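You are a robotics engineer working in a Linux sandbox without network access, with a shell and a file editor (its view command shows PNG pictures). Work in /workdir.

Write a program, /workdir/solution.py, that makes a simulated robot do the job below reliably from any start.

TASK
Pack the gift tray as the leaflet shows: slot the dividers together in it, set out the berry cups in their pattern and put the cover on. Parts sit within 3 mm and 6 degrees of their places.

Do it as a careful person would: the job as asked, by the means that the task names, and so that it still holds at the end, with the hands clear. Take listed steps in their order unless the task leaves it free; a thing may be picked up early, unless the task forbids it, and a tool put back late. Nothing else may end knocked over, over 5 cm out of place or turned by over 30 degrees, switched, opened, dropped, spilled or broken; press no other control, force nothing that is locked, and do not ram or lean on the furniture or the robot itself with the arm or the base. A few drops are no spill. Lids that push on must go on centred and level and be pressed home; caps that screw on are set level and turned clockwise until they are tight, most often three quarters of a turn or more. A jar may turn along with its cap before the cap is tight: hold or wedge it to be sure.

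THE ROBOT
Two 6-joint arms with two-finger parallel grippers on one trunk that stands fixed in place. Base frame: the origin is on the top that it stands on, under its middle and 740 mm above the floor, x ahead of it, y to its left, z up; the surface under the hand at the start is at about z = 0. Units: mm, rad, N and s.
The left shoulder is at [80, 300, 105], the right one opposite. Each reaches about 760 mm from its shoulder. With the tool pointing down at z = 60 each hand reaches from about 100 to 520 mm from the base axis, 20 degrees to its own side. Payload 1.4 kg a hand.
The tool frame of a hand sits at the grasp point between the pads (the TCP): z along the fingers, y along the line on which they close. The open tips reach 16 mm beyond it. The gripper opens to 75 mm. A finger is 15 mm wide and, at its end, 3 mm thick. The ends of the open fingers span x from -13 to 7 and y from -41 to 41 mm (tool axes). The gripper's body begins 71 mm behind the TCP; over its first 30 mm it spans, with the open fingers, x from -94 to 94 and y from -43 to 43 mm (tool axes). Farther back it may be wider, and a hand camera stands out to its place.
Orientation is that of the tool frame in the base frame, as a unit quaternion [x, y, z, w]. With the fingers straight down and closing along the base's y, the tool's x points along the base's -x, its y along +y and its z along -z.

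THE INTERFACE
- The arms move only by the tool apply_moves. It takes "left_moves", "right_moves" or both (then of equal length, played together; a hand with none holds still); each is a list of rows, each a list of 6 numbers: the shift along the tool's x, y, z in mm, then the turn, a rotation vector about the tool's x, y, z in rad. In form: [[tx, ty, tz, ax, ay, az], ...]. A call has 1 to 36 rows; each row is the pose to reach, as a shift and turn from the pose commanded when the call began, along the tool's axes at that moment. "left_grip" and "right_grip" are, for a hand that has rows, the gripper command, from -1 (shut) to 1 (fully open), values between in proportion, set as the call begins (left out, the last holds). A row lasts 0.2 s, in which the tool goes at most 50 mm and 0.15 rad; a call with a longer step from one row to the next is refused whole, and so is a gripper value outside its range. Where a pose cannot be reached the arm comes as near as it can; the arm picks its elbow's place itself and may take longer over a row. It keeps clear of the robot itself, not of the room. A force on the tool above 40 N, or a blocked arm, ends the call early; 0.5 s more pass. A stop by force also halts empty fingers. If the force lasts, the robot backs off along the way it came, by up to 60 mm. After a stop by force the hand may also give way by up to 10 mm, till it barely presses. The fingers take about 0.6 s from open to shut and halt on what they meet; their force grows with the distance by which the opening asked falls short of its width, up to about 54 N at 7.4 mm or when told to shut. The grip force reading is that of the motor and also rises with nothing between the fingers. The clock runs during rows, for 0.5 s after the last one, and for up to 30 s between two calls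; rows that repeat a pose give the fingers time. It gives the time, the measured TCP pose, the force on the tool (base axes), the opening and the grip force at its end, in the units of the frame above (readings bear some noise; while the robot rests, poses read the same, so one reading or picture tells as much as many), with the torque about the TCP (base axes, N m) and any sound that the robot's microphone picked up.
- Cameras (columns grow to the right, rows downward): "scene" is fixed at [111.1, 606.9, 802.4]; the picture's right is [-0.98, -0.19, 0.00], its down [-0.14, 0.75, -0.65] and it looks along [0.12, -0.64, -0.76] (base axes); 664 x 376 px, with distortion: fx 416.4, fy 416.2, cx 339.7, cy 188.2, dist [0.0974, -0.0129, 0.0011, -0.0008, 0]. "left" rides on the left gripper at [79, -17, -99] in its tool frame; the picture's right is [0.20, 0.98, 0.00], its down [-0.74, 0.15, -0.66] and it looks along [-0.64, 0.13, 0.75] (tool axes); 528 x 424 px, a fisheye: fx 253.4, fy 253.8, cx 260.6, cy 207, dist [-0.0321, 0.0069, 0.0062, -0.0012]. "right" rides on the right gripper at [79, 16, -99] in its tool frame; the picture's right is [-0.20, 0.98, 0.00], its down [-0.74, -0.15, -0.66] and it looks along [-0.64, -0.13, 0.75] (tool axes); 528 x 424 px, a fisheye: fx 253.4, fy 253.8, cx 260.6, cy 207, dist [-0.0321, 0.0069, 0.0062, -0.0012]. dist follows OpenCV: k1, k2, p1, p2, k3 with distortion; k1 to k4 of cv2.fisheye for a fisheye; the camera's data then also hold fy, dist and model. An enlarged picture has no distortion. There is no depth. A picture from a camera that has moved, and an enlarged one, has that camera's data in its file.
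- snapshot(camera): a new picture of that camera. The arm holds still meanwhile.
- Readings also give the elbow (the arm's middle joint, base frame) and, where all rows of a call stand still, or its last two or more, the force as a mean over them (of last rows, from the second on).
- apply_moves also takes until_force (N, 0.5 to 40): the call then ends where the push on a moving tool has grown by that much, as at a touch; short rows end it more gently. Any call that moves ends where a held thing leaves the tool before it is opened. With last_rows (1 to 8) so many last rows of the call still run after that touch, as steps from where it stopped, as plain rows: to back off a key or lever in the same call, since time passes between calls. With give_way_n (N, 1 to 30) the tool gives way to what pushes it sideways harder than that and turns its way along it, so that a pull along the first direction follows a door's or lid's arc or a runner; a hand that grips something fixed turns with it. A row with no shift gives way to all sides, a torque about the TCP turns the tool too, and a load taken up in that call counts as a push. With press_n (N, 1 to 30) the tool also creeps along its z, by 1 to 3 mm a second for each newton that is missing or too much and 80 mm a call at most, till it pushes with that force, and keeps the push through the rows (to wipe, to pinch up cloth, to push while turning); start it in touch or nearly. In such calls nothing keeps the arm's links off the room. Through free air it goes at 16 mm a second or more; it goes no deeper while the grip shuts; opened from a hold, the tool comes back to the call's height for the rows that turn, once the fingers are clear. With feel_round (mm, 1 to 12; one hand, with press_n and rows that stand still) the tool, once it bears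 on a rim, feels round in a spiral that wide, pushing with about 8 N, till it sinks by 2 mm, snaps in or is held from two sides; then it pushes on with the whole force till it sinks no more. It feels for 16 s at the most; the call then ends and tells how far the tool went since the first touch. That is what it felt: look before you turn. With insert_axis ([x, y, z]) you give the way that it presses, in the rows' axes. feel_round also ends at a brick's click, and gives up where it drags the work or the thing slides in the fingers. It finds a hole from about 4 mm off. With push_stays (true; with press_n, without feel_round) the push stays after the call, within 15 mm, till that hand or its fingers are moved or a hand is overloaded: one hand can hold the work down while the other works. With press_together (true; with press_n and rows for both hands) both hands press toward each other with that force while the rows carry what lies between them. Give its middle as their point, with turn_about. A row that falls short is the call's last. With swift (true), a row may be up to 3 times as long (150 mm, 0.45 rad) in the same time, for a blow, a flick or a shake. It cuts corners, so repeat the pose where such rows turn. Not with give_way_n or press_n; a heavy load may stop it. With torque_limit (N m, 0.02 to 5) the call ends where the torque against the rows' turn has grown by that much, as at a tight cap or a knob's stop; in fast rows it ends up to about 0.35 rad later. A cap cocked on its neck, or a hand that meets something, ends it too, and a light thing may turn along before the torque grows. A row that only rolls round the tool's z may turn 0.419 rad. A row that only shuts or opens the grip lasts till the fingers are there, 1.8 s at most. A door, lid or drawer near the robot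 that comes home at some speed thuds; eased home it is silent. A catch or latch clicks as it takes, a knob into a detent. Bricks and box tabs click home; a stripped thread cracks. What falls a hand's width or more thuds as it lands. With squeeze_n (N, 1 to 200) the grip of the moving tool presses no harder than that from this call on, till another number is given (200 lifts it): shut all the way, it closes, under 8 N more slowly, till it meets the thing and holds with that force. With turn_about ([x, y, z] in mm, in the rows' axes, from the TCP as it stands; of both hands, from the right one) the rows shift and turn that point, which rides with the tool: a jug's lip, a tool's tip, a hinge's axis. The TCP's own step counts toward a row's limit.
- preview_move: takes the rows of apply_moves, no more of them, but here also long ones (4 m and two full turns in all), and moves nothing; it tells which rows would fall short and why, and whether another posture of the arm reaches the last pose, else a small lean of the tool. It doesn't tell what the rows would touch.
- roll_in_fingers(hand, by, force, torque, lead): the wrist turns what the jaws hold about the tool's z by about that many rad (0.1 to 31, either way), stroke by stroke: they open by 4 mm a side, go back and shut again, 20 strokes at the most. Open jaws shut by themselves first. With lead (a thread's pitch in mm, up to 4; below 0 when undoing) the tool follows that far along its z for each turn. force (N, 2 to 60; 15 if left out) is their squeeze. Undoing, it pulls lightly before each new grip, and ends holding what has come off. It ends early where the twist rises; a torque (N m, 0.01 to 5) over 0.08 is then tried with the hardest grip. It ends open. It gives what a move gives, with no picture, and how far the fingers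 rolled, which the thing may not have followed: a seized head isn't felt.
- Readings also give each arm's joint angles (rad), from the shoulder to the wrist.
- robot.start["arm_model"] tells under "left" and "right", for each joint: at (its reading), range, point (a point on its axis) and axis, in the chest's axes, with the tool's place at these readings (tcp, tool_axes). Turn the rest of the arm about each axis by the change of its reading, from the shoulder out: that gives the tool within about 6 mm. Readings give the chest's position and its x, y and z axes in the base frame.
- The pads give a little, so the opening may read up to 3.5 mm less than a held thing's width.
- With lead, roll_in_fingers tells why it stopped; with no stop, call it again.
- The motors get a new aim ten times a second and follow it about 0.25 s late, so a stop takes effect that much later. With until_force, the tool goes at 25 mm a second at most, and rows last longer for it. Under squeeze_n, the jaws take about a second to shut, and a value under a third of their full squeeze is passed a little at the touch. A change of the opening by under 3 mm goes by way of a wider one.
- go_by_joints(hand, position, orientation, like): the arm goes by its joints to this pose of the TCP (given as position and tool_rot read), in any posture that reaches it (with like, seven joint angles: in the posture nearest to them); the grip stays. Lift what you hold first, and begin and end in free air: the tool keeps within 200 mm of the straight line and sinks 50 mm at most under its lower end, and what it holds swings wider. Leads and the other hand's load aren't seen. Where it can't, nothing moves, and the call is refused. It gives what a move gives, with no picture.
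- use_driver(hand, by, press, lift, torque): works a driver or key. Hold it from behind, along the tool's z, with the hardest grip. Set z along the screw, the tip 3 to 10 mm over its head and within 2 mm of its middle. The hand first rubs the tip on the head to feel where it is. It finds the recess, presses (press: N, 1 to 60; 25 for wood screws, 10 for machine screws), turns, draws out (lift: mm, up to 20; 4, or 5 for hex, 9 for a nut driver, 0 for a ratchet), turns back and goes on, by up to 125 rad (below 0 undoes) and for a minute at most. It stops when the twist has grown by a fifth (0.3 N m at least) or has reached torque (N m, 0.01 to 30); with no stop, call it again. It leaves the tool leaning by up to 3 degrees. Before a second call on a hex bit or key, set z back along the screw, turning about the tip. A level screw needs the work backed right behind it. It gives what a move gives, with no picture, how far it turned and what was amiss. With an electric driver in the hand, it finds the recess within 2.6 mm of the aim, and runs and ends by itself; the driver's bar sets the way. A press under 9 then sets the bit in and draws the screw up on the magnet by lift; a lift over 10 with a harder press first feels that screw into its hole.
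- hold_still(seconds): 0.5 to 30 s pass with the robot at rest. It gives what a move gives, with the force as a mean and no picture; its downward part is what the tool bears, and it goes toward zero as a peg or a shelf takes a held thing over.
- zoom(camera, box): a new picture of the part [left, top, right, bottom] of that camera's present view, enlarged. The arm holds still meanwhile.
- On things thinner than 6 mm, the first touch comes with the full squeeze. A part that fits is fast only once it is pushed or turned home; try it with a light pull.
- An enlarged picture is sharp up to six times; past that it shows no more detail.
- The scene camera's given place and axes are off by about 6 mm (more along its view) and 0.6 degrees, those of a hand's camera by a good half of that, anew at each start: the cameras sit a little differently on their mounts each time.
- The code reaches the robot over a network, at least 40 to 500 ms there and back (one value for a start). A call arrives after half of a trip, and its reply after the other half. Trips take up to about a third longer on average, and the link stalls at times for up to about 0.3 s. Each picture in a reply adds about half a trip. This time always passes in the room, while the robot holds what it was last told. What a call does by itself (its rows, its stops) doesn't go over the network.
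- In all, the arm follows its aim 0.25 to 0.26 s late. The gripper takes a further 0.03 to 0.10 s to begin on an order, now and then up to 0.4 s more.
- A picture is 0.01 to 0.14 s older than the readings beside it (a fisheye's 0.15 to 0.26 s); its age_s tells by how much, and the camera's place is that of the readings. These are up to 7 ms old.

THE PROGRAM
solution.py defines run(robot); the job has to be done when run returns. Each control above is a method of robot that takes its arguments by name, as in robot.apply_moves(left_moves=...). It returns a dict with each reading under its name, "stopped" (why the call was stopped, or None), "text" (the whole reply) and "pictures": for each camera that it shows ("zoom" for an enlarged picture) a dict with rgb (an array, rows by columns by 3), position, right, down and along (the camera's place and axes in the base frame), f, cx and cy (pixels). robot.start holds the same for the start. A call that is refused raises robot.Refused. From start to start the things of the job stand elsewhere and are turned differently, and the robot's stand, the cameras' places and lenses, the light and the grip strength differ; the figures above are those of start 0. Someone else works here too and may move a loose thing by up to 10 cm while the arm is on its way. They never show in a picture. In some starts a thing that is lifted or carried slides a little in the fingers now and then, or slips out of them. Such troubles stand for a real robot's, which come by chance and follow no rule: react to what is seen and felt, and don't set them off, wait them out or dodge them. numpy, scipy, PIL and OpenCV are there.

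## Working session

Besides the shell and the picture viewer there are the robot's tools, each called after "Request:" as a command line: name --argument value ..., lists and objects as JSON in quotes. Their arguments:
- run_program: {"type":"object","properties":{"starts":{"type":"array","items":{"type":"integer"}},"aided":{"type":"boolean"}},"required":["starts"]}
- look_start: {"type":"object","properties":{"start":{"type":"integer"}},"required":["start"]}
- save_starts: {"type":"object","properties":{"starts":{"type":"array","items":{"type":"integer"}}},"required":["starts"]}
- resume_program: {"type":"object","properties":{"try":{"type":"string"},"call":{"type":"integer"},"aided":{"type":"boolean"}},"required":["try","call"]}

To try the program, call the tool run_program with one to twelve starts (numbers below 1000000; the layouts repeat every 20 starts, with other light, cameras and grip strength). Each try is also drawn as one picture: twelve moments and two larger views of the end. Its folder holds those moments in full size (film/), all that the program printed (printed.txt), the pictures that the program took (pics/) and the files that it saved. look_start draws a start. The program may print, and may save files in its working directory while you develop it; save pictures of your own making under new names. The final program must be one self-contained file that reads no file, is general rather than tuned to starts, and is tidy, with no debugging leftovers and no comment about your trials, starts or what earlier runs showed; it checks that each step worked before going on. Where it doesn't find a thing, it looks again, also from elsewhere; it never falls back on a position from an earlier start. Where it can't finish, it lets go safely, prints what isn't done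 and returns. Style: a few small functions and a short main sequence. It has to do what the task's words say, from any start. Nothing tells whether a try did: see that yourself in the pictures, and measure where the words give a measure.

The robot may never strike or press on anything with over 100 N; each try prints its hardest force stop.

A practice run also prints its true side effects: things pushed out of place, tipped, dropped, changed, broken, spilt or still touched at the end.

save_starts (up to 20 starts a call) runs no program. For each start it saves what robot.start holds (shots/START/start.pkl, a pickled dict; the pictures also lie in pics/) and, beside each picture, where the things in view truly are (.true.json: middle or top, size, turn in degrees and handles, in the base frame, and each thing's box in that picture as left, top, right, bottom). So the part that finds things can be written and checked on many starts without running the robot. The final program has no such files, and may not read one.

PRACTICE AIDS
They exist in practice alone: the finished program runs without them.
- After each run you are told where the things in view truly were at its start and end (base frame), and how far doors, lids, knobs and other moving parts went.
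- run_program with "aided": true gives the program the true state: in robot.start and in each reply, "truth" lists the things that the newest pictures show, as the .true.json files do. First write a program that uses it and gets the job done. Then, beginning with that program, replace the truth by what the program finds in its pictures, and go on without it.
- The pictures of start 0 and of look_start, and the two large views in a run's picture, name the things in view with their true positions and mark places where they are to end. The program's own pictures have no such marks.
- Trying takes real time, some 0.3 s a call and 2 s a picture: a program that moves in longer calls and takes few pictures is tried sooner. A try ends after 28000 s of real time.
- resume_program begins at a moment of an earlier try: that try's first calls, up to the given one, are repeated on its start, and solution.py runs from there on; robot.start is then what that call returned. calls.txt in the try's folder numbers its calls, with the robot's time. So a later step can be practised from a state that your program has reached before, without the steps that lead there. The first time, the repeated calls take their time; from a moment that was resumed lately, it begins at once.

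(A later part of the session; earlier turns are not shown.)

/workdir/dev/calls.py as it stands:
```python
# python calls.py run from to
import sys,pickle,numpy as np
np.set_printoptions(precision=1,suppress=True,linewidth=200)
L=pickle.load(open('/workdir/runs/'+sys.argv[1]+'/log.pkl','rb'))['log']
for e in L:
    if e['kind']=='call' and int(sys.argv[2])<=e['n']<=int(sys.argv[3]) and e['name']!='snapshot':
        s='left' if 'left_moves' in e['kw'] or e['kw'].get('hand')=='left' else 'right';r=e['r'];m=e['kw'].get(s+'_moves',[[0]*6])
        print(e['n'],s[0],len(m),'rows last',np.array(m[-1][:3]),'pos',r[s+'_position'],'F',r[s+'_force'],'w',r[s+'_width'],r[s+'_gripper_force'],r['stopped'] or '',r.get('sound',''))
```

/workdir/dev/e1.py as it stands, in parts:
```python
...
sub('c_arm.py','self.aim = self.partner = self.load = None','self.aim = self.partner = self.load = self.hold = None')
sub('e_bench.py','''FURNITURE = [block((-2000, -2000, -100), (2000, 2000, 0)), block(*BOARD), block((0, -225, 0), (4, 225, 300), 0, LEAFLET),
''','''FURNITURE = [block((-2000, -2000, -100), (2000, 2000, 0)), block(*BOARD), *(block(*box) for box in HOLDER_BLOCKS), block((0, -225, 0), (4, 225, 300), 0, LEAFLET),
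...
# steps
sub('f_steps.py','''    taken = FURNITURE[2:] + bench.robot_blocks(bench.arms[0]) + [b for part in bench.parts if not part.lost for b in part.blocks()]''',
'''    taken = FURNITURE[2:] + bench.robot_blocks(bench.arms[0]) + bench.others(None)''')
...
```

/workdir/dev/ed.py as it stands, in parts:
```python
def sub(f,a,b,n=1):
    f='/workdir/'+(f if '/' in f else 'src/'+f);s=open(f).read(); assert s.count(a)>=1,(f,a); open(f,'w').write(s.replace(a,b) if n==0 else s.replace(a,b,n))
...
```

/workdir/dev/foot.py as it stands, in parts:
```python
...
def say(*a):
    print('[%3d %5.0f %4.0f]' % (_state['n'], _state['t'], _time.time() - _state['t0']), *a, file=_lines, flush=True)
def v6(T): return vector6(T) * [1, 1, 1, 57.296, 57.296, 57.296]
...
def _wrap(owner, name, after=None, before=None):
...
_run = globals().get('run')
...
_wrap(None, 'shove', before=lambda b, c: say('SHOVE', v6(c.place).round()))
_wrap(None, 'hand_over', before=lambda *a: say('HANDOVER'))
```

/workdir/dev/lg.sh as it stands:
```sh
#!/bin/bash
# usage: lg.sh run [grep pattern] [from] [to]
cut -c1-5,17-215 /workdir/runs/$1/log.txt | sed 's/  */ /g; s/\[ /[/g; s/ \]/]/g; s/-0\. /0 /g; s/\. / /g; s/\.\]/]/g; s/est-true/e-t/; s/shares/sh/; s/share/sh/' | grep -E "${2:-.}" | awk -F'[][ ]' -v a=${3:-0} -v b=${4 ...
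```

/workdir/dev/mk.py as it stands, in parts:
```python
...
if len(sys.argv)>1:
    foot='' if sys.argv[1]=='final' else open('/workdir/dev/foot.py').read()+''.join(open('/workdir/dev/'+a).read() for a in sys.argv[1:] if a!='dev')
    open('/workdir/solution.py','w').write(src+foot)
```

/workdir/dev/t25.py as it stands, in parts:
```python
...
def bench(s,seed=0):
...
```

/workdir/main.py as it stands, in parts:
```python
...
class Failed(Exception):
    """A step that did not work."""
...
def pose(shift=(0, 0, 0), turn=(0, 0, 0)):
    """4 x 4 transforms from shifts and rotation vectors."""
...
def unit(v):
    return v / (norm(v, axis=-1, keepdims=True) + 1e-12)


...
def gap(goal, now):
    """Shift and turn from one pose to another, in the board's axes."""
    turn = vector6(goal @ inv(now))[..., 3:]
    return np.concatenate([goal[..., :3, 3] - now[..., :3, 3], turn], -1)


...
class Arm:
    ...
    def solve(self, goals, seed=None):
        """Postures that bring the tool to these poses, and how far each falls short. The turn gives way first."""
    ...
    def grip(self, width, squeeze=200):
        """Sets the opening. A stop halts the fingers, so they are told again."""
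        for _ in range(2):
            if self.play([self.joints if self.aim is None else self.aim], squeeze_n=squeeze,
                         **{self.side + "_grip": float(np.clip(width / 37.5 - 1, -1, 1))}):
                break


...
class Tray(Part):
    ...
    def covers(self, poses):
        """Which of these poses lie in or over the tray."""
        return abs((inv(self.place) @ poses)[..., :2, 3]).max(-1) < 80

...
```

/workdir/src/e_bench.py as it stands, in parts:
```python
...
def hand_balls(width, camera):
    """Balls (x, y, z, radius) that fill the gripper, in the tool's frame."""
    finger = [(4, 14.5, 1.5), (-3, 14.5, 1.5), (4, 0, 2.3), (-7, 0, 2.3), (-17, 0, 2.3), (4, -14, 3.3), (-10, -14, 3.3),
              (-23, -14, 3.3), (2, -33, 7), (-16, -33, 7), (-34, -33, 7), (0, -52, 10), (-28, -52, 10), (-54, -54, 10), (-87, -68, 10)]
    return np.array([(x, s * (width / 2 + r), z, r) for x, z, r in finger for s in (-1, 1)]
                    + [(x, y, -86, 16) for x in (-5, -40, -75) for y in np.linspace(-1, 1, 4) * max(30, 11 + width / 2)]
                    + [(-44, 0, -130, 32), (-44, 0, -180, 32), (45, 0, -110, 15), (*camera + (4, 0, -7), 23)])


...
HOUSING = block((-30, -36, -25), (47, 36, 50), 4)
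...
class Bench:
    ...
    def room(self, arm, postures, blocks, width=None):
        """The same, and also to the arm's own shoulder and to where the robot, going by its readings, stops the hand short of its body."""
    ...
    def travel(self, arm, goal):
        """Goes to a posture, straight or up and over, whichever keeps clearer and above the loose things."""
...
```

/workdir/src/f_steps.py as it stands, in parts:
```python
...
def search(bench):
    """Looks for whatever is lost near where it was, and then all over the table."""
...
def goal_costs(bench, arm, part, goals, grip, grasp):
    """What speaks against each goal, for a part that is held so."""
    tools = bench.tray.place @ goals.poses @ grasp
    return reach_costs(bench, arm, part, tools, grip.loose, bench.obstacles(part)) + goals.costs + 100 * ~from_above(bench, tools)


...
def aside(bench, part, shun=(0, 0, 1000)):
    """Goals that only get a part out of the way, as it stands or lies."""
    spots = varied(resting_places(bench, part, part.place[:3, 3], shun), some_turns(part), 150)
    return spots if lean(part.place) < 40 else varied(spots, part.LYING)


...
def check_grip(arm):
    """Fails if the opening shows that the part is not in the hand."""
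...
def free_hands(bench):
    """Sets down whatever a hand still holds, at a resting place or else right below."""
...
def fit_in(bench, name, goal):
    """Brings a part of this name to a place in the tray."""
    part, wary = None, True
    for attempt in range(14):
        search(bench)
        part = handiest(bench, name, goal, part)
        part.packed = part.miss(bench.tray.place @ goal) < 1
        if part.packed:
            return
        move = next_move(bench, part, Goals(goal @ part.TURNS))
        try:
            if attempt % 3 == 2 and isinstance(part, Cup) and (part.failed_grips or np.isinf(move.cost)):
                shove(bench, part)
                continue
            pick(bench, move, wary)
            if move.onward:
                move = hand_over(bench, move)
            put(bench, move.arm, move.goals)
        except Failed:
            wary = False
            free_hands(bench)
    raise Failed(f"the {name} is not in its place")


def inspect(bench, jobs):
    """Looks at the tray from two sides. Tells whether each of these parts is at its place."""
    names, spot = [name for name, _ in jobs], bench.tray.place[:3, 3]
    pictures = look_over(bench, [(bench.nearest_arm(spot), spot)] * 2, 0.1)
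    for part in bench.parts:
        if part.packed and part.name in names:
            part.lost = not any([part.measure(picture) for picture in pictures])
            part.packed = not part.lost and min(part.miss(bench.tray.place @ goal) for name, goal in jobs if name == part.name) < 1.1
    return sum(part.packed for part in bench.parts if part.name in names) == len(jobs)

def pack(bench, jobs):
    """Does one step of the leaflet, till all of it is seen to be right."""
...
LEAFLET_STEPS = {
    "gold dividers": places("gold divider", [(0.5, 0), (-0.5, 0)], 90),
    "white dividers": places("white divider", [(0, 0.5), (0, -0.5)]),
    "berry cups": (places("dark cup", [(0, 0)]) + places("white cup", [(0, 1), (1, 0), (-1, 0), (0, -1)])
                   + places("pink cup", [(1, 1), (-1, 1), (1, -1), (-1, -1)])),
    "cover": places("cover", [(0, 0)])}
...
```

```bash
cd /workdir/dev; ./lg.sh 023_start44 . 192 215 | cut -c1-190; python calls.py 023_start44 193 203; ./lg.sh 023_start42 . 371 383| cut -c1-190; python calls.py 023_start42 372 381
```

```text
[192 look l sh 0.84 0.65 jump [0.52 -0.11 0.18 -0.01 -0.08 -0.01] at [-30 41 163] tray [-0.48 0.65 0.07] e-t [0.35 -0.32 -0.49]
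[192 found all
[192 PICK white cup [-9 65 17 0 0 0] 24 goals cost 15 left tilt 0
[195 look l sh 0.84 0.84 jump [0.07 0.07 -0.28 0.06 -0.02 0.04] at [-9 66 123] tray [-0.65 0.5 0.01] e-t [0.52 -0.35 -0.49]
[195 measure white cup True sh 1.00 score 0.78 [-7.42 64.66 17 0 0 74.94] e-t [0.58 -0.34 0] tilt 0 yaw 176.0
[197 look l sh 0.84 0.84 jump [0.04 -0.08 -0.11 -0.02 -0.01 -0] at [-9 66 89] tray [-0.62 0.59 0.01] e-t [0.35 -0.5 -0.49]
[197 measure white cup True sh 1.00 score 0.72 [-7.85 64.66 17 0 0 74.94] e-t [0.15 -0.34 0] tilt 0 yaw 176.0
[203 FAILED the white cup is not in the hand
[205 look l sh 0.70 0.93 jump [-0.62 -0.18 0.15 0.01 0.06 -0.07] at [-22 108 159] tray [0.13 0.5 -0.33] e-t [-0.62 -0.41 -0.49]
[207 look l sh 0.65 0.75 jump [0.25 -0.19 -0.04 0.07 -0.1 -0.12] at [-63 119 142] tray [0.14 0.63 -0.35] e-t [0.13 -0.5 -0.49]
[209 look l sh 0.84 0.64 jump [0.35 0.18 0.76 -0.06 -0.19 0.15] at [-29 49 161] tray [0.36 0.74 -0.26] e-t [0.14 -0.37 -0.49]
[209 found all
[209 PICK white cup [-7 65 17 0 0 -0] 24 goals cost 15 left tilt 10
[212 look l sh 0.80 0.69 jump [-0.62 0.13 -0.62 0.02 0.21 -0.01] at [-9 64 124] tray [0.62 0.78 -0.31] e-t [0.36 -0.26 -0.49]
[212 measure white cup True sh 1.00 score 0.64 [-6.71 64.65 17 0 0 14.95] e-t [-0.71 -0.35 -0] tilt 0 yaw 177.0
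[214 look l sh 0.78 0.63 jump [-0.07 0.19 -0.13 -0.01 0.06 0.04] at [-8 64 91] tray [0.63 0.55 -0.38] e-t [0.62 -0.22 -0.49]
[214 measure white cup True sh 1.00 score 0.60 [-7.4 64.65 17 0 0 14.89] e-t [-1.4 -0.35 -0] tilt 0 yaw 177.0
193 l 1 rows last [0. 0. 0.] pos [258.4, 224.8, 159.7] F [0.7, -0.1, 0.8] w 58.3 0.1  
194 l 7 rows last [-22.2   0.   40.9] pos [280.1, 246.3, 122.6] F [-0.8, 0.3, -0.9] w 58.3 0.0  
196 l 6 rows last [-1.8 -2.3 33.7] pos [279.7, 245.5, 88.9] F [1.2, 0.8, -0.4] w 58.3 0.0  
198 l 4 rows last [-0.5 -0.9 14.3] pos [280.2, 244.8, 76.2] F [0.0, -0.2, 0.2] w 58.3 0.1  
199 l 4 rows last [-0.7 -1.  17.1] pos [281.6, 244.8, 57.4] F [0.9, -0.1, -0.9] w 58.3 0.0  
200 l 3 rows last [ 0.3  0.4 -0.4] pos [280.9, 244.5, 60.0] F [-0.9, 0.7, 0.1] w 58.3 0.0  
201 l 1 rows last [-0.  0.  0.] pos [279.8, 243.8, 60.6] F [-1.1, 0.6, 2.0] w 41.5 7.0  
202 l 8 rows last [  3.7   3.2 -53.4] pos [279.3, 243.5, 112.0] F [0.4, 0.2, 0.0] w 13.5 0.1  
203 l 1 rows last [0. 0. 0.] pos [279.4, 243.9, 112.0] F [-0.7, -0.3, 0.4] w 45.7 0.0  
[371 look l sh 0.93 0.57 jump [0.02 0.06 -0.03 0.03 -0.03 0.01] at [-51 63 164] tray [-0.35 -0.62 0.07] e-t [-0.8 0.07 -0.49]
[371 found all
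[371 PICK pink cup [-61 64 17 0 0 0] 24 goals cost 13 left tilt 0
[374 look l sh 0.79 0.54 jump [-0.26 0.32 0.13 0.05 0.06 -0.04] at [-61 66 124] tray [-0.61 -0.71 -0.1] e-t [-0.35 0.38 -0.49]
[374 measure pink cup True sh 1.00 score 0.71 [-61.11 63.52 17 0 0 -15.17] e-t [-1.11 -0.48 -0] tilt 0 yaw -64.0
[376 look l sh 0.78 0.48 jump [-0.54 -0.08 -0.32 0.02 0.07 -0.12] at [-62 65 90] tray [0.23 -0.46 -0.05] e-t [-0.61 0.29 -0.49]
[376 measure pink cup True sh 1.00 score 0.76 [-61.03 64.18 17 0 0 -15.12] e-t [-1.03 0.18 -0] tilt 0 yaw -64.0
[381 FAILED the pink cup is not in the hand
[383 look l sh 0.86 0.72 jump [0.97 0.32 -0.14 -0.03 -0.19 0.13] at [-28 97 156] tray [-0.38 -1.96 0.32] e-t [0.22 1.54 -0.49]
372 l 1 rows last [0. 0. 0.] pos [239.0, 138.3, 164.5] F [0.5, 0.1, -0.1] w 57.8 0.1  
373 l 11 rows last [ 8.4  7.3 40.8] pos [228.9, 138.0, 122.8] F [0.0, -0.2, 0.4] w 57.8 0.0  
375 l 6 rows last [ 1.2 -1.2 33.9] pos [228.4, 136.3, 88.9] F [-0.2, 0.6, 0.0] w 57.8 0.0  
377 l 4 rows last [ 0.1  0.4 14.2] pos [228.2, 135.7, 75.2] F [-0.6, 0.3, -0.7] w 57.8 0.1  
378 l 4 rows last [ 0.5  0.  17. ] pos [228.4, 135.4, 58.0] F [0.2, 0.1, -0.7] w 57.8 0.1  
379 l 1 rows last [-0.  0.  0.] pos [228.9, 137.4, 58.8] F [0.1, 0.3, 2.5] w 42.6 9.8  
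380 l 8 rows last [ -2.    1.2 -52.6] pos [229.7, 138.0, 111.1] F [-0.1, -0.3, 0.3] w 14.9 0.0  
381 l 1 rows last [ 0. -0.  0.] pos [229.5, 137.9, 111.2] F [0.4, 0.2, 0.4] w 46.3 0.0  
```

```bash
cd /workdir/dev; python - <<'E'
from ed import *
sub('e_bench.py','''    """Balls (x, y, z, radius) that fill the gripper, in the tool's frame."""''','''    """Balls (x, y, z, radius) that fill the gripper and the way along which its tips close, in the tool's frame."""''')
sub('e_bench.py','''for x, z, r in finger for s in (-1, 1)]
''','''for x, z, r in finger for s in (-1, 1)]
                    + [(x, s * max(width / 2 - inward, 0), z, r) for x, z, r in finger[:2] for inward in (3.5, 8.5) for s in (-1, 1)]
''')
sub('f_steps.py','''            wary = False
            free_hands(bench)
    raise Failed(f"the {name} is not in its place")
''','''            wary = False
            free_hands(bench)
            if isinstance(part, Cover) and part.lost and abs(part.place - bench.tray.place)[:2, 3].max() < 200:
                uncover(bench, part)
    raise Failed(f"the {name} is not in its place")


def uncover(bench, cover):
    """Sets aside a cover that may have fallen on the cups, and sees to them again."""
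    search(bench)
    fit_in(bench, cover.name, aside(bench, cover).poses[0])
    cover.packed = False
    pack(bench, LEAFLET_STEPS["berry cups"])
''')
sub('dev/foot.py',"_wrap(None, 'hand_over'","_wrap(None, 'uncover', before=lambda *a: say('UNCOVER'))\n_wrap(None, 'hand_over'")
E
cat > x4.py <<'E'
# experiment (starts >= 1000): let go of some cups and of the cover over the tray
import os as _os
_put0 = put
def trial(robot):
    start = int(_os.getcwd().split('start')[-1]); rng = np.random.RandomState(start); count = [0]; when = set(rng.choice(9, 3, replace=False))
    def put1(bench, arm, goals):
        part = arm.load
        if hasattr(part, 'dropped') or isinstance(part, Strip) or not bench.tray.covers(bench.tray.place @ goals.poses[0]): return _put0(bench, arm, goals)
        part.dropped = True; count[0] += 1
        if isinstance(part, Cup) and count[0] - 1 not in when: return _put0(bench, arm, goals)
        goal = bench.tray.place @ goals.poses[goal_costs(bench, arm, part, goals, arm.hold, inv(part.in_hand)).argmin()]
        d = gap(goal, part.place)
        back = rng.uniform(12, 70) if isinstance(part, Cup) else rng.uniform(10, 150)
        at = pose(-unit(d[:3] * (1, 1, 0)) * back + (0, 0, part.HOVER + rng.uniform(0, 15))) @ goal
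        say('DROP', part.name, round(back), v6(at).round())
        bench.travel(arm, arm.solve((at @ inv(part.in_hand))[None])[0][0])
        arm.grip(50); arm.grip(0, 10)
        check_grip(arm)
    if start >= 1000: globals()['put'] = put1
    _run(robot)
E
python mk.py dev x4.py; python t25.py 1 5
```

```text
 1 14 gdL0 gdL0 wdL0 wdL0 dcL10 wcL0 wcL0 wcL-10 wcR-20 pcL-20 pcL20 pcR-20 pcR10 ccL-15 14s
 5 15 gdL0 ccL-15>15(-75,495,lean 0) gdL0 wdL0 wdL0 dcR-20 wcL0 wcL-10 wcR-20 wcR10 pcL10 pcL10 pcR-20 pcR-10 ccL-15 17s
```

Request:
run_program --starts '[128,148,168,188,1001,1005,1006,1009,1013,1016,1019,1020]' --aided true

```text
start 128: the program ran to its end; ended at 1219 s after 711 calls; force stops 0; side effects: none; picture: runs/027_start128/film.png
truly, at the start (base frame, mm): divider strip middle [165.0, 385.0, 26.0], turned -90.0 degrees; divider strip middle [210.0, 385.0, 26.0], turned -90.0 degrees; divider strip middle [380.0, 130.0, 26.0], turned -90.0 degrees; divider strip middle [425.0, 130.0, 26.0], turned -90.0 degrees; berry cup middle [344.0, -303.0, 19.0], turned -144.0 degrees; berry cup middle [74.0, -142.0, 25.0], turned -16.0 degrees; berry cup middle [513.0, -131.0, 19.0], turned -91.0 degrees; berry cup middle [347.0, -153.0, 37.0], turned 18.0 degrees; berry cup middle [88.0, 68.0, 25.0], turned 35.0 degrees; berry cup middle [136.0, -288.0, 19.0], turned 6.0 degrees; berry cup middle [210.0, -287.0, 25.0], turned -160.0 degrees; berry cup middle [369.0, -8.0, 37.0], turned 140.0 degrees; berry cup middle [419.0, -214.0, 37.0], turned 20.0 degrees; gift cover middle [327.0, 477.0, 56.0], turned -179.0 degrees; gift tray leaflet middle [573.0, 160.0, 133.0], turned -91.0 degrees; gift tray parts board middle [290.0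, 130.0, 12.0], turned -90.0 degrees
truly, at the end (base frame, mm): divider strip middle [269.0, 130.0, 31.0], turned 90.0 degrees; divider strip middle [212.0, 129.0, 31.0], turned -90.0 degrees; divider strip middle [241.0, 158.0, 31.0], turned 0.0 degrees; divider strip middle [241.0, 101.0, 31.0], turned -180.0 degrees; berry cup middle [183.0, 73.0, 42.0], turned -153.0 degrees; berry cup middle [240.0, 187.0, 42.0], turned -60.0 degrees; berry cup middle [299.0, 72.0, 42.0], turned 147.0 degrees; berry cup middle [184.0, 130.0, 42.0], turned 151.0 degrees; berry cup middle [241.0, 129.0, 42.0], turned 21.0 degrees; berry cup middle [241.0, 72.0, 42.0], turned 121.0 degrees; berry cup middle [296.0, 186.0, 42.0], turned 34.0 degrees; berry cup middle [299.0, 130.0, 42.0], turned 140.0 degrees; berry cup middle [184.0, 187.0, 42.0], turned -4.0 degrees; gift cover middle [242.0, 129.0, 61.0], turned 90.0 degrees; gift tray middle [240.0, 130.0, 29.0], turned -90.0 degrees; gift tray parts board middle [290.0, 130.0, 12.0], turned -90.0 degrees

start 148: the program ran to its end; ended at 1324 s after 739 calls; force stops 0; side effects: none; picture: runs/027_start148/film.png
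truly, at the start (base frame, mm): divider strip middle [165.0, 385.0, 26.0], turned -90.0 degrees; divider strip middle [210.0, 385.0, 26.0], turned -90.0 degrees; divider strip middle [380.0, 130.0, 26.0], turned -90.0 degrees; divider strip middle [425.0, 130.0, 26.0], turned -90.0 degrees; berry cup middle [344.0, -303.0, 19.0], turned -144.0 degrees; berry cup middle [74.0, -142.0, 25.0], turned -16.0 degrees; berry cup middle [513.0, -131.0, 19.0], turned -91.0 degrees; berry cup middle [347.0, -153.0, 37.0], turned 18.0 degrees; berry cup middle [88.0, 68.0, 25.0], turned 35.0 degrees; berry cup middle [136.0, -288.0, 19.0], turned 6.0 degrees; berry cup middle [210.0, -287.0, 25.0], turned -160.0 degrees; berry cup middle [369.0, -8.0, 37.0], turned 140.0 degrees; berry cup middle [419.0, -214.0, 37.0], turned 20.0 degrees; gift cover middle [327.0, 477.0, 56.0], turned -179.0 degrees; gift tray leaflet middle [573.0, 160.0, 133.0], turned -91.0 degrees; gift tray parts board middle [290.0, 130.0, 12.0], turned -90.0 degrees
truly, at the end (base frame, mm): divider strip middle [268.0, 130.0, 31.0], turned 90.0 degrees; divider strip middle [211.0, 131.0, 31.0], turned -90.0 degrees; divider strip middle [240.0, 159.0, 31.0], turned 0.0 degrees; berry cup middle [184.0, 75.0, 42.0], turned -60.0 degrees; berry cup middle [240.0, 186.0, 42.0], turned 74.0 degrees; berry cup middle [297.0, 73.0, 42.0], turned -138.0 degrees; berry cup middle [183.0, 130.0, 42.0], turned 63.0 degrees; berry cup middle [241.0, 130.0, 42.0], turned 21.0 degrees; berry cup middle [240.0, 73.0, 42.0], turned -152.0 degrees; berry cup middle [298.0, 186.0, 42.0], turned 52.0 degrees; berry cup middle [298.0, 130.0, 42.0], turned 140.0 degrees; berry cup middle [183.0, 187.0, 42.0],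 turned 51.0 degrees; gift cover middle [241.0, 130.0, 61.0], turned 90.0 degrees; gift tray middle [240.0, 130.0, 29.0], turned -90.0 degrees; gift tray parts board middle [290.0, 130.0, 12.0], turned -90.0 degrees; truffle middle [250.0, 838.0, 8.0], turned 126.0 degrees

start 168: the program ran to its end; ended at 1366 s after 832 calls; force stops 0; side effects: none; picture: runs/027_start168/film.png
truly, at the start (base frame, mm): divider strip middle [165.0, 385.0, 26.0], turned -90.0 degrees; divider strip middle [210.0, 385.0, 26.0], turned -90.0 degrees; divider strip middle [380.0, 130.0, 26.0], turned -90.0 degrees; divider strip middle [425.0, 130.0, 26.0], turned -90.0 degrees; berry cup middle [344.0, -303.0, 19.0], turned -144.0 degrees; berry cup middle [74.0, -142.0, 25.0], turned -16.0 degrees; berry cup middle [513.0, -131.0, 19.0], turned -91.0 degrees; berry cup middle [347.0, -153.0, 37.0], turned 18.0 degrees; berry cup middle [88.0, 68.0, 25.0], turned 35.0 degrees; berry cup middle [136.0, -288.0, 19.0], turned 6.0 degrees; berry cup middle [210.0, -287.0, 25.0], turned -160.0 degrees; berry cup middle [369.0, -8.0, 37.0], turned 140.0 degrees; berry cup middle [419.0, -214.0, 37.0], turned 20.0 degrees; gift cover middle [327.0, 477.0, 56.0], turned -179.0 degrees; gift tray leaflet middle [573.0, 160.0, 133.0], turned -91.0 degrees; gift tray parts board middle [290.0, 130.0, 12.0], turned -90.0 degrees
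truly, at the end (base frame, mm): divider strip middle [269.0, 130.0, 31.0], turned 90.0 degrees; divider strip middle [212.0, 130.0, 31.0], turned -90.0 degrees; divider strip middle [240.0, 159.0, 31.0], turned 0.0 degrees; berry cup middle [296.0, 74.0, 42.0], turned -154.0 degrees; berry cup middle [240.0, 187.0, 42.0], turned 180.0 degrees; berry cup middle [183.0, 73.0, 42.0], turned 130.0 degrees; berry cup middle [183.0, 131.0, 42.0], turned 63.0 degrees; berry cup middle [241.0, 129.0, 42.0], turned 21.0 degrees; berry cup middle [241.0, 72.0, 42.0], turned 58.0 degrees; berry cup middle [297.0, 187.0, 42.0], turned 123.0 degrees; berry cup middle [298.0, 130.0, 42.0], turned 139.0 degrees; berry cup middle [184.0, 187.0, 42.0], turned 65.0 degrees; gift cover middle [241.0, 131.0, 61.0], turned 90.0 degrees; gift tray middle [240.0, 130.0, 29.0], turned -90.0 degrees; gift tray parts board middle [290.0, 130.0, 12.0], turned -90.0 degrees; truffle middle [250.0, 838.0, 8.0], turned 126.0 degrees

start 188: the program ran to its end; ended at 1047 s after 602 calls; force stops 0; side effects: none; picture: runs/027_start188/film.png
truly, at the start (base frame, mm): divider strip middle [165.0, 385.0, 26.0], turned -90.0 degrees; divider strip middle [210.0, 385.0, 26.0], turned -90.0 degrees; divider strip middle [380.0, 130.0, 26.0], turned -90.0 degrees; divider strip middle [425.0, 130.0, 26.0], turned -90.0 degrees; berry cup middle [344.0, -303.0, 19.0], turned -144.0 degrees; berry cup middle [74.0, -142.0, 25.0], turned -16.0 degrees; berry cup middle [513.0, -131.0, 19.0], turned -91.0 degrees; berry cup middle [347.0, -153.0, 37.0], turned 18.0 degrees; berry cup middle [88.0, 68.0, 25.0], turned 35.0 degrees; berry cup middle [136.0, -288.0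, 19.0], turned 6.0 degrees; berry cup middle [210.0, -287.0, 25.0], turned -160.0 degrees; berry cup middle [369.0, -8.0, 37.0], turned 140.0 degrees; berry cup middle [419.0, -214.0, 37.0], turned 20.0 degrees; gift cover middle [327.0, 477.0, 56.0], turned -179.0 degrees; gift tray leaflet middle [573.0, 160.0, 133.0], turned -91.0 degrees; gift tray parts board middle [290.0, 130.0, 12.0], turned -90.0 degrees
truly, at the end (base frame, mm): divider strip middle [268.0, 130.0, 31.0], turned 90.0 degrees; divider strip middle [211.0, 130.0, 31.0], turned -90.0 degrees; divider strip middle [240.0, 158.0, 31.0], turned 0.0 degrees; divider strip middle [240.0, 101.0, 31.0], turned 180.0 degrees; berry cup middle [183.0, 72.0, 42.0], turned 82.0 degrees; berry cup middle [239.0, 186.0, 42.0], turned 180.0 degrees; berry cup middle [297.0, 73.0, 42.0], turned -135.0 degrees; berry cup middle [184.0, 131.0, 42.0], turned 62.0 degrees; berry cup middle [241.0, 129.0, 42.0], turned -68.0 degrees; berry cup middle [240.0, 73.0, 42.0], turned 173.0 degrees; berry cup middle [183.0, 186.0, 42.0], turned 20.0 degrees; berry cup middle [297.0, 131.0, 42.0], turned 140.0 degrees; berry cup middle [297.0, 187.0, 42.0], turned 81.0 degrees; gift cover middle [241.0, 131.0, 61.0], turned 90.0 degrees; gift tray middle [240.0, 130.0, 29.0], turned -90.0 degrees; gift tray parts board middle [290.0, 130.0, 12.0], turned -90.0 degrees

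start 1001: the program ran to its end; ended at 1026 s after 433 calls; force stops 0; side effects: none; picture: runs/027_start1001/film.png
truly, at the start (base frame, mm): divider strip middle [215.0, 435.0, 26.0], turned -90.0 degrees; divider strip middle [260.0, 435.0, 26.0], turned -90.0 degrees; divider strip middle [430.0, 180.0, 26.0], turned -90.0 degrees; divider strip middle [475.0, 180.0, 26.0], turned -90.0 degrees; berry cup middle [138.0, 105.0, 25.0], turned 8.0 degrees; berry cup middle [327.0, -154.0, 37.0], turned 92.0 degrees; berry cup middle [220.0, -94.0, 37.0], turned 14.0 degrees; berry cup middle [458.0, -182.0, 37.0], turned 21.0 degrees; berry cup middle [135.0, 41.0, 25.0], turned -34.0 degrees; berry cup middle [387.0, -228.0, 25.0], turned -170.0 degrees; berry cup middle [462.0, -113.0, 37.0], turned -136.0 degrees; berry cup middle [149.0, -154.0, 25.0], turned -96.0 degrees; berry cup middle [349.0, -64.0, 37.0], turned -64.0 degrees; gift cover middle [400.0, 435.0, 56.0], turned -90.0 degrees; gift tray parts board middle [340.0, 180.0, 12.0], turned -90.0 degrees; gift tray middle [290.0, 180.0, 29.0], turned -90.0 degrees
truly, at the end (base frame, mm): divider strip middle [261.0, 180.0, 31.0], turned 90.0 degrees; divider strip middle [318.0, 180.0, 31.0], turned 90.0 degrees; divider strip middle [290.0, 209.0, 31.0], turned 0.0 degrees; divider strip middle [289.0, 152.0, 31.0], turned 180.0 degrees; berry cup middle [347.0, 237.0, 42.0], turned -6.0 degrees; berry cup middle [347.0, 180.0, 42.0], turned -102.0 degrees; berry cup middle [239.0, 239.0, 36.0], turned -175.0 degrees; berry cup middle [290.0, 123.0, 42.0], turned 21.0 degrees; berry cup middle [290.0, 180.0, 42.0], turned -34.0 degrees; berry cup middle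 [234.0, 181.0, 42.0], turned -171.0 degrees; berry cup middle [462.0, -113.0, 37.0], turned -136.0 degrees; berry cup middle [290.0, 237.0, 42.0], turned 98.0 degrees; berry cup middle [349.0, -64.0, 37.0], turned -64.0 degrees; gift cover middle [400.0, 435.0, 56.0], turned -90.0 degrees; gift tray middle [290.0, 181.0, 29.0], turned -90.0 degrees; gift tray parts board middle [340.0, 180.0, 12.0], turned -90.0 degrees
Not done: berry cups, cover (the pink cup is not in its place).

start 1005: the program ran to its end; ended at 564 s after 277 calls; force stops 0; side effects: none; picture: runs/027_start1005/film.png
truly, at the start (base frame, mm): divider strip middle [215.0, 385.0, 26.0], turned -90.0 degrees; divider strip middle [260.0, 385.0, 26.0], turned -90.0 degrees; divider strip middle [430.0, 130.0, 26.0], turned -90.0 degrees; divider strip middle [475.0, 130.0, 26.0], turned -90.0 degrees; berry cup middle [448.0, -57.0, 37.0], turned -66.0 degrees; berry cup middle [322.0, -106.0, 37.0], turned 54.0 degrees; berry cup middle [240.0, -43.0, 37.0], turned 108.0 degrees; berry cup middle [407.0, -128.0, 37.0], turned -14.0 degrees; berry cup middle [137.0, 166.0, 25.0], turned -26.0 degrees; berry cup middle [255.0, -274.0, 25.0], turned -48.0 degrees; berry cup middle [174.0, -258.0, 25.0], turned -136.0 degrees; berry cup middle [468.0, -207.0, 37.0], turned 27.0 degrees; berry cup middle [136.0, -183.0, 25.0], turned -43.0 degrees; gift cover middle [373.0, 397.0, 56.0], turned -90.0 degrees; gift tray parts board middle [340.0, 130.0, 12.0], turned -90.0 degrees; gift tray middle [290.0, 130.0, 29.0], turned -90.0 degrees
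truly, at the end (base frame, mm): divider strip middle [317.0, 131.0, 31.0], turned 90.0 degrees; divider strip middle [261.0, 131.0, 31.0], turned 90.0 degrees; divider strip middle [289.0, 159.0, 31.0], turned 0.0 degrees; divider strip middle [289.0, 102.0, 31.0], turned 180.0 degrees; berry cup middle [448.0, -57.0, 37.0], turned -66.0 degrees; berry cup middle [290.0, 187.0, 42.0], turned 69.0 degrees; berry cup middle [240.0, -43.0, 37.0], turned 108.0 degrees; berry cup middle [349.0, 131.0, 38.0], turned 0.0 degrees; berry cup middle [290.0, 130.0, 42.0], turned -57.0 degrees; berry cup middle [255.0, -274.0, 25.0], turned -48.0 degrees; berry cup middle [174.0, -258.0, 25.0], turned -136.0 degrees; berry cup middle [468.0, -207.0, 37.0], turned 27.0 degrees; berry cup middle [136.0, -183.0, 25.0], turned -43.0 degrees; gift cover middle [216.0, 626.0, 44.0], turned 0.0 degrees; gift tray middle [289.0, 131.0, 29.0], turned -90.0 degrees; gift tray parts board middle [340.0, 130.0, 12.0], turned -90.0 degrees
Not done: berry cups, cover (the white cup is not in its place).

start 1006: the program ran to its end; ended at 750 s after 355 calls; force stops 0; side effects: none; picture: runs/027_start1006/film.png
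truly, at the start (base frame, mm): divider strip middle [215.0, 335.0, 26.0], turned -90.0 degrees; divider strip middle [260.0, 335.0, 26.0], turned -90.0 degrees; divider strip middle [430.0, 80.0, 26.0], turned -90.0 degrees; divider strip middle [475.0, 80.0, 26.0], turned -90.0 degrees; berry cup middle [456.0, -81.0, 37.0], turned -71.0 degrees; berry cup middle [295.0, -152.0, 37.0], turned -127.0 degrees; berry cup middle [182.0, -147.0, 37.0], turned 111.0 degrees; berry cup middle [256.0, -329.0, 25.0], turned 36.0 degrees; berry cup middle [121.0, 165.0, 25.0], turned 50.0 degrees; berry cup middle [155.0, -82.0, 25.0], turned 18.0 degrees; berry cup middle [401.0, -206.0, 37.0], turned -151.0 degrees; berry cup middle [194.0, -239.0, 37.0], turned -138.0 degrees; berry cup middle [492.0, -189.0, 37.0], turned 75.0 degrees; gift cover middle [387.0, 390.0, 56.0], turned -105.0 degrees; gift tray parts board middle [340.0, 80.0, 12.0], turned -90.0 degrees; gift tray middle [290.0, 80.0, 29.0], turned -90.0 degrees
truly, at the end (base frame, mm): divider strip middle [318.0, 79.0, 31.0], turned 90.0 degrees; divider strip middle [261.0, 79.0, 31.0], turned -90.0 degrees; divider strip middle [289.0, 108.0, 31.0], turned 0.0 degrees; divider strip middle [290.0, 51.0, 31.0], turned 0.0 degrees; berry cup middle [456.0, -81.0, 37.0], turned -71.0 degrees; berry cup middle [295.0, -152.0, 37.0], turned -127.0 degrees; berry cup middle [182.0, -147.0, 37.0], turned 111.0 degrees; berry cup middle [256.0, -329.0, 25.0], turned 36.0 degrees; berry cup middle [228.0, 76.0, 38.0], turned 136.0 degrees; berry cup middle [155.0, -82.0, 25.0], turned 18.0 degrees; berry cup middle [401.0, -206.0, 37.0], turned -151.0 degrees; berry cup middle [194.0, -239.0, 37.0],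 turned -138.0 degrees; berry cup middle [492.0, -189.0, 37.0], turned 75.0 degrees; gift cover middle [387.0, 390.0, 56.0], turned -105.0 degrees; truffle middle [200.0, 783.0, 8.0], turned 36.0 degrees; truffle middle [300.0, 788.0, 8.0], turned 126.0 degrees
Not done: berry cups, cover (the dark cup is not in its place).

start 1009: the program ran to its end; ended at 624 s after 309 calls; force stops 0; side effects: none; picture: runs/027_start1009/film.png
truly, at the start (base frame, mm): divider strip middle [215.0, 385.0, 26.0], turned -90.0 degrees; divider strip middle [260.0, 385.0, 26.0], turned -90.0 degrees; divider strip middle [430.0, 130.0, 26.0], turned -90.0 degrees; divider strip middle [475.0, 130.0, 26.0], turned -90.0 degrees; berry cup middle [310.0, -266.0, 25.0], turned -85.0 degrees; berry cup middle [321.0, -81.0, 37.0], turned 58.0 degrees; berry cup middle [367.0, -194.0, 37.0], turned -103.0 degrees; berry cup middle [211.0, -54.0, 37.0], turned 66.0 degrees; berry cup middle [453.0, -122.0, 37.0], turned 177.0 degrees; berry cup middle [134.0, -165.0, 25.0], turned -113.0 degrees; berry cup middle [129.0, -69.0, 25.0], turned 130.0 degrees; berry cup middle [237.0, -195.0, 37.0], turned 28.0 degrees; berry cup middle [469.0, -22.0, 37.0], turned -67.0 degrees; gift cover middle [383.0, 456.0, 56.0], turned -94.0 degrees; gift tray parts board middle [340.0, 130.0, 12.0], turned -90.0 degrees; gift tray middle [290.0, 130.0, 29.0], turned -90.0 degrees
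truly, at the end (base frame, mm): divider strip middle [319.0, 131.0, 31.0], turned 90.0 degrees; divider strip middle [262.0, 131.0, 31.0], turned -90.0 degrees; divider strip middle [290.0, 159.0, 31.0], turned 0.0 degrees; divider strip middle [291.0, 102.0, 31.0], turned -180.0 degrees; berry cup middle [310.0, -266.0, 25.0], turned -85.0 degrees; berry cup middle [347.0, 132.0, 42.0], turned 163.0 degrees; berry cup middle [367.0, -194.0, 37.0], turned -102.0 degrees; berry cup middle [290.0, 188.0, 42.0], turned 171.0 degrees; berry cup middle [290.0, 130.0, 42.0], turned -168.0 degrees; berry cup middle [235.0, 72.0, 42.0], turned -93.0 degrees; berry cup middle [129.0, -69.0, 25.0], turned 130.0 degrees; berry cup middle [237.0, -195.0, 37.0], turned 29.0 degrees; berry cup middle [469.0, -22.0, 37.0], turned -67.0 degrees; gift cover middle [383.0, 456.0, 56.0], turned -94.0 degrees; gift tray middle [290.0, 131.0, 29.0], turned -90.0 degrees; gift tray parts board middle [340.0, 130.0, 12.0], turned -90.0 degrees
Not done: berry cups, cover (the white cup is not in its place).

start 1013: the program ran to its end; ended at 901 s after 452 calls; force stops 0; side effects: none; picture: runs/027_start1013/film.png
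truly, at the start (base frame, mm): divider strip middle [215.0, 335.0, 26.0], turned -90.0 degrees; divider strip middle [260.0, 335.0, 26.0], turned -90.0 degrees; divider strip middle [430.0, 80.0, 26.0], turned -90.0 degrees; divider strip middle [475.0, 80.0, 26.0], turned -90.0 degrees; berry cup middle [119.0, -77.0, 19.0], turned 54.0 degrees; berry cup middle [445.0, -315.0, 25.0], turned -101.0 degrees; berry cup middle [148.0, 14.0, 25.0], turned 99.0 degrees; berry cup middle [297.0, -158.0, 37.0], turned 146.0 degrees; berry cup middle [150.0, 169.0, 25.0], turned -37.0 degrees; berry cup middle [443.0, -250.0, 37.0], turned -11.0 degrees; berry cup middle [287.0, -246.0, 37.0], turned -52.0 degrees; berry cup middle [410.0, -58.0, 37.0], turned 158.0 degrees; berry cup middle [471.0, -122.0, 37.0], turned 166.0 degrees; gift cover middle [396.0, 290.0, 56.0], turned 89.0 degrees; gift tray parts board middle [340.0, 80.0, 12.0], turned -90.0 degrees; gift tray middle [290.0, 80.0, 29.0], turned -90.0 degrees
truly, at the end (base frame, mm): divider strip middle [261.0, 80.0, 31.0], turned 90.0 degrees; divider strip middle [317.0, 81.0, 31.0], turned 90.0 degrees; divider strip middle [289.0, 109.0, 31.0], turned 0.0 degrees; divider strip middle [289.0, 52.0, 31.0], turned 180.0 degrees; berry cup middle [119.0, -77.0, 19.0], turned 54.0 degrees; berry cup middle [289.0, 24.0, 42.0], turned 139.0 degrees; berry cup middle [346.0, 136.0, 42.0], turned 49.0 degrees; berry cup middle [347.0, 81.0, 42.0], turned 161.0 degrees; berry cup middle [289.0, 79.0, 42.0], turned -67.0 degrees; berry cup middle [232.0, 81.0, 42.0], turned 4.0 degrees; berry cup middle [232.0, 136.0, 42.0], turned -22.0 degrees; berry cup middle [290.0, 136.0, 42.0], turned 65.0 degrees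; berry cup middle [342.0, 26.0, 38.0], turned -145.0 degrees; gift cover middle [396.0, 290.0, 56.0], turned 88.0 degrees; truffle middle [200.0, 783.0, 8.0], turned 36.0 degrees; truffle middle [300.0, 788.0, 8.0], turned 126.0 degrees
Not done: berry cups, cover (the pink cup is not in its place).

start 1016: the program ran to its end; ended at 1257 s after 730 calls; force stops 0; side effects: none; picture: runs/027_start1016/film.png
truly, at the start (base frame, mm): divider strip middle [215.0, 335.0, 26.0], turned -90.0 degrees; divider strip middle [260.0, 335.0, 26.0], turned -90.0 degrees; divider strip middle [430.0, 80.0, 26.0], turned -90.0 degrees; divider strip middle [475.0, 80.0, 26.0], turned -90.0 degrees; berry cup middle [133.0, -22.0, 25.0], turned -29.0 degrees; berry cup middle [448.0, -120.0, 37.0], turned -147.0 degrees; berry cup middle [278.0, -61.0, 37.0], turned 82.0 degrees; berry cup middle [397.0, -198.0, 37.0], turned -80.0 degrees; berry cup middle [155.0, -148.0, 25.0], turned -14.0 degrees; berry cup middle [345.0, -115.0, 37.0], turned -169.0 degrees; berry cup middle [434.0, -348.0, 19.0], turned -177.0 degrees; berry cup middle [151.0, 169.0, 25.0], turned -78.0 degrees; berry cup middle [499.0, -213.0, 37.0], turned -32.0 degrees; gift cover middle [388.0, 386.0, 56.0], turned 178.0 degrees; gift tray parts board middle [340.0, 80.0, 12.0], turned -90.0 degrees; gift tray middle [290.0, 80.0, 29.0], turned -90.0 degrees
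truly, at the end (base frame, mm): divider strip middle [318.0, 80.0, 31.0], turned 90.0 degrees; divider strip middle [261.0, 80.0, 31.0], turned 90.0 degrees; divider strip middle [290.0, 108.0, 31.0], turned 0.0 degrees; divider strip middle [290.0, 51.0, 31.0], turned 0.0 degrees; berry cup middle [346.0, 138.0, 42.0], turned -179.0 degrees; berry cup middle [290.0, 23.0, 42.0], turned -38.0 degrees; berry cup middle [233.0, 137.0, 42.0], turned -98.0 degrees; berry cup middle [233.0, 80.0, 42.0], turned -51.0 degrees; berry cup middle [289.0, 80.0, 42.0], turned -59.0 degrees; berry cup middle [347.0, 79.0, 42.0], turned -154.0 degrees; berry cup middle [233.0, 23.0, 42.0], turned -5.0 degrees; berry cup middle [290.0, 137.0, 42.0], turned -32.0 degrees; berry cup middle [346.0, 23.0, 42.0], turned -150.0 degrees; gift cover middle [290.0, 81.0, 61.0], turned 0.0 degrees; truffle middle [200.0, 783.0, 8.0], turned 36.0 degrees; gift tray middle [289.0, 80.0, 29.0], turned -90.0 degrees

start 1019: the program ran to its end; ended at 658 s after 269 calls; force stops 0; side effects: none; picture: runs/027_start1019/film.png
truly, at the start (base frame, mm): divider strip middle [215.0, 335.0, 26.0], turned -90.0 degrees; divider strip middle [260.0, 335.0, 26.0], turned -90.0 degrees; divider strip middle [430.0, 80.0, 26.0], turned -90.0 degrees; divider strip middle [475.0, 80.0, 26.0], turned -90.0 degrees; berry cup middle [138.0, -224.0, 25.0], turned -116.0 degrees; berry cup middle [465.0, -191.0, 37.0], turned -43.0 degrees; berry cup middle [147.0, 27.0, 25.0], turned -63.0 degrees; berry cup middle [350.0, -225.0, 37.0], turned -136.0 degrees; berry cup middle [228.0, -173.0, 37.0], turned -91.0 degrees; berry cup middle [288.0, -127.0, 37.0], turned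 -15.0 degrees; berry cup middle [463.0, -110.0, 37.0], turned 133.0 degrees; berry cup middle [143.0, 118.0, 25.0], turned 0.0 degrees; berry cup middle [276.0, -330.0, 25.0], turned -123.0 degrees; gift cover middle [400.0, 335.0, 56.0], turned -90.0 degrees; gift tray parts board middle [340.0, 80.0, 12.0], turned -90.0 degrees; gift tray middle [290.0, 80.0, 29.0], turned -90.0 degrees
truly, at the end (base frame, mm): divider strip middle [263.0, 82.0, 31.0], turned 90.0 degrees; divider strip middle [319.0, 83.0, 31.0], turned 90.0 degrees; divider strip middle [291.0, 111.0, 31.0], turned 0.0 degrees; divider strip middle [291.0, 54.0, 31.0], turned 0.0 degrees; berry cup middle [138.0, -224.0, 25.0], turned -116.0 degrees; berry cup middle [465.0, -191.0, 37.0], turned -43.0 degrees; berry cup middle [147.0, 27.0, 25.0], turned -63.0 degrees; berry cup middle [350.0, -225.0, 37.0], turned -136.0 degrees; berry cup middle [289.0, 82.0, 42.0], turned -76.0 degrees; berry cup middle [349.0, 21.0, 38.0], turned 73.0 degrees; berry cup middle [463.0, -110.0, 37.0], turned 133.0 degrees; berry cup middle [291.0, 140.0, 42.0], turned -99.0 degrees; berry cup middle [276.0, -330.0, 25.0], turned -123.0 degrees; gift cover middle [400.0, 335.0, 56.0], turned -90.0 degrees; truffle middle [200.0, 783.0, 8.0], turned 36.0 degrees; gift tray middle [291.0, 82.0, 29.0], turned -90.0 degrees
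Not done: berry cups, cover (the white cup is not in its place).

start 1020: the program ran to its end; ended at 470 s after 146 calls; force stops 0; side effects: none; picture: runs/027_start1020/film.png
truly, at the start (base frame, mm): divider strip middle [215.0, 235.0, 26.0], turned -90.0 degrees; divider strip middle [260.0, 235.0, 26.0], turned -90.0 degrees; divider strip middle [430.0, -20.0, 26.0], turned -90.0 degrees; divider strip middle [475.0, -20.0, 26.0], turned -90.0 degrees; berry cup middle [355.0, -273.0, 37.0], turned -34.0 degrees; berry cup middle [420.0, -167.0, 37.0], turned -131.0 degrees; berry cup middle [156.0, -227.0, 25.0], turned -162.0 degrees; berry cup middle [201.0, -410.0, 25.0], turned -115.0 degrees; berry cup middle [491.0, -286.0, 37.0], turned -167.0 degrees; berry cup middle [138.0, -69.0, 25.0], turned -30.0 degrees; berry cup middle [310.0, -185.0, 37.0], turned 172.0 degrees; berry cup middle [377.0, -408.0, 25.0], turned -124.0 degrees; berry cup middle [430.0, -262.0, 37.0], turned 99.0 degrees; gift cover middle [400.0, 235.0, 56.0], turned -90.0 degrees; gift tray parts board middle [340.0, -20.0, 12.0], turned -90.0 degrees; gift tray middle [290.0, -20.0, 29.0], turned -90.0 degrees
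truly, at the end (base frame, mm): divider strip middle [215.0, 235.0, 26.0], turned -90.0 degrees; divider strip middle [246.0, 235.0, 21.0], turned -90.0 degrees; divider strip middle [430.0, -20.0, 26.0], turned -90.0 degrees; divider strip middle [475.0, -20.0, 26.0], turned -90.0 degrees; berry cup middle [355.0, -273.0, 37.0], turned -34.0 degrees; berry cup middle [420.0, -167.0, 37.0], turned -131.0 degrees; berry cup middle [156.0, -227.0, 25.0], turned -162.0 degrees; berry cup middle [201.0, -410.0, 25.0], turned -115.0 degrees; berry cup middle [491.0, -286.0, 37.0], turned -167.0 degrees; berry cup middle [138.0, -69.0, 25.0], turned -30.0 degrees; berry cup middle [310.0, -185.0, 37.0], turned 172.0 degrees; berry cup middle [377.0, -408.0, 25.0], turned -124.0 degrees; berry cup middle [430.0, -262.0, 37.0], turned 99.0 degrees; gift cover middle [307.0, 476.0, 44.0], turned 0.0 degrees; truffle middle [200.0, 683.0, 8.0], turned 36.0 degrees; truffle middle [300.0, 688.0, 8.0], turned 126.0 degrees
Not done: gold dividers, white dividers, berry cups, cover (the gold divider is not in its place).
```

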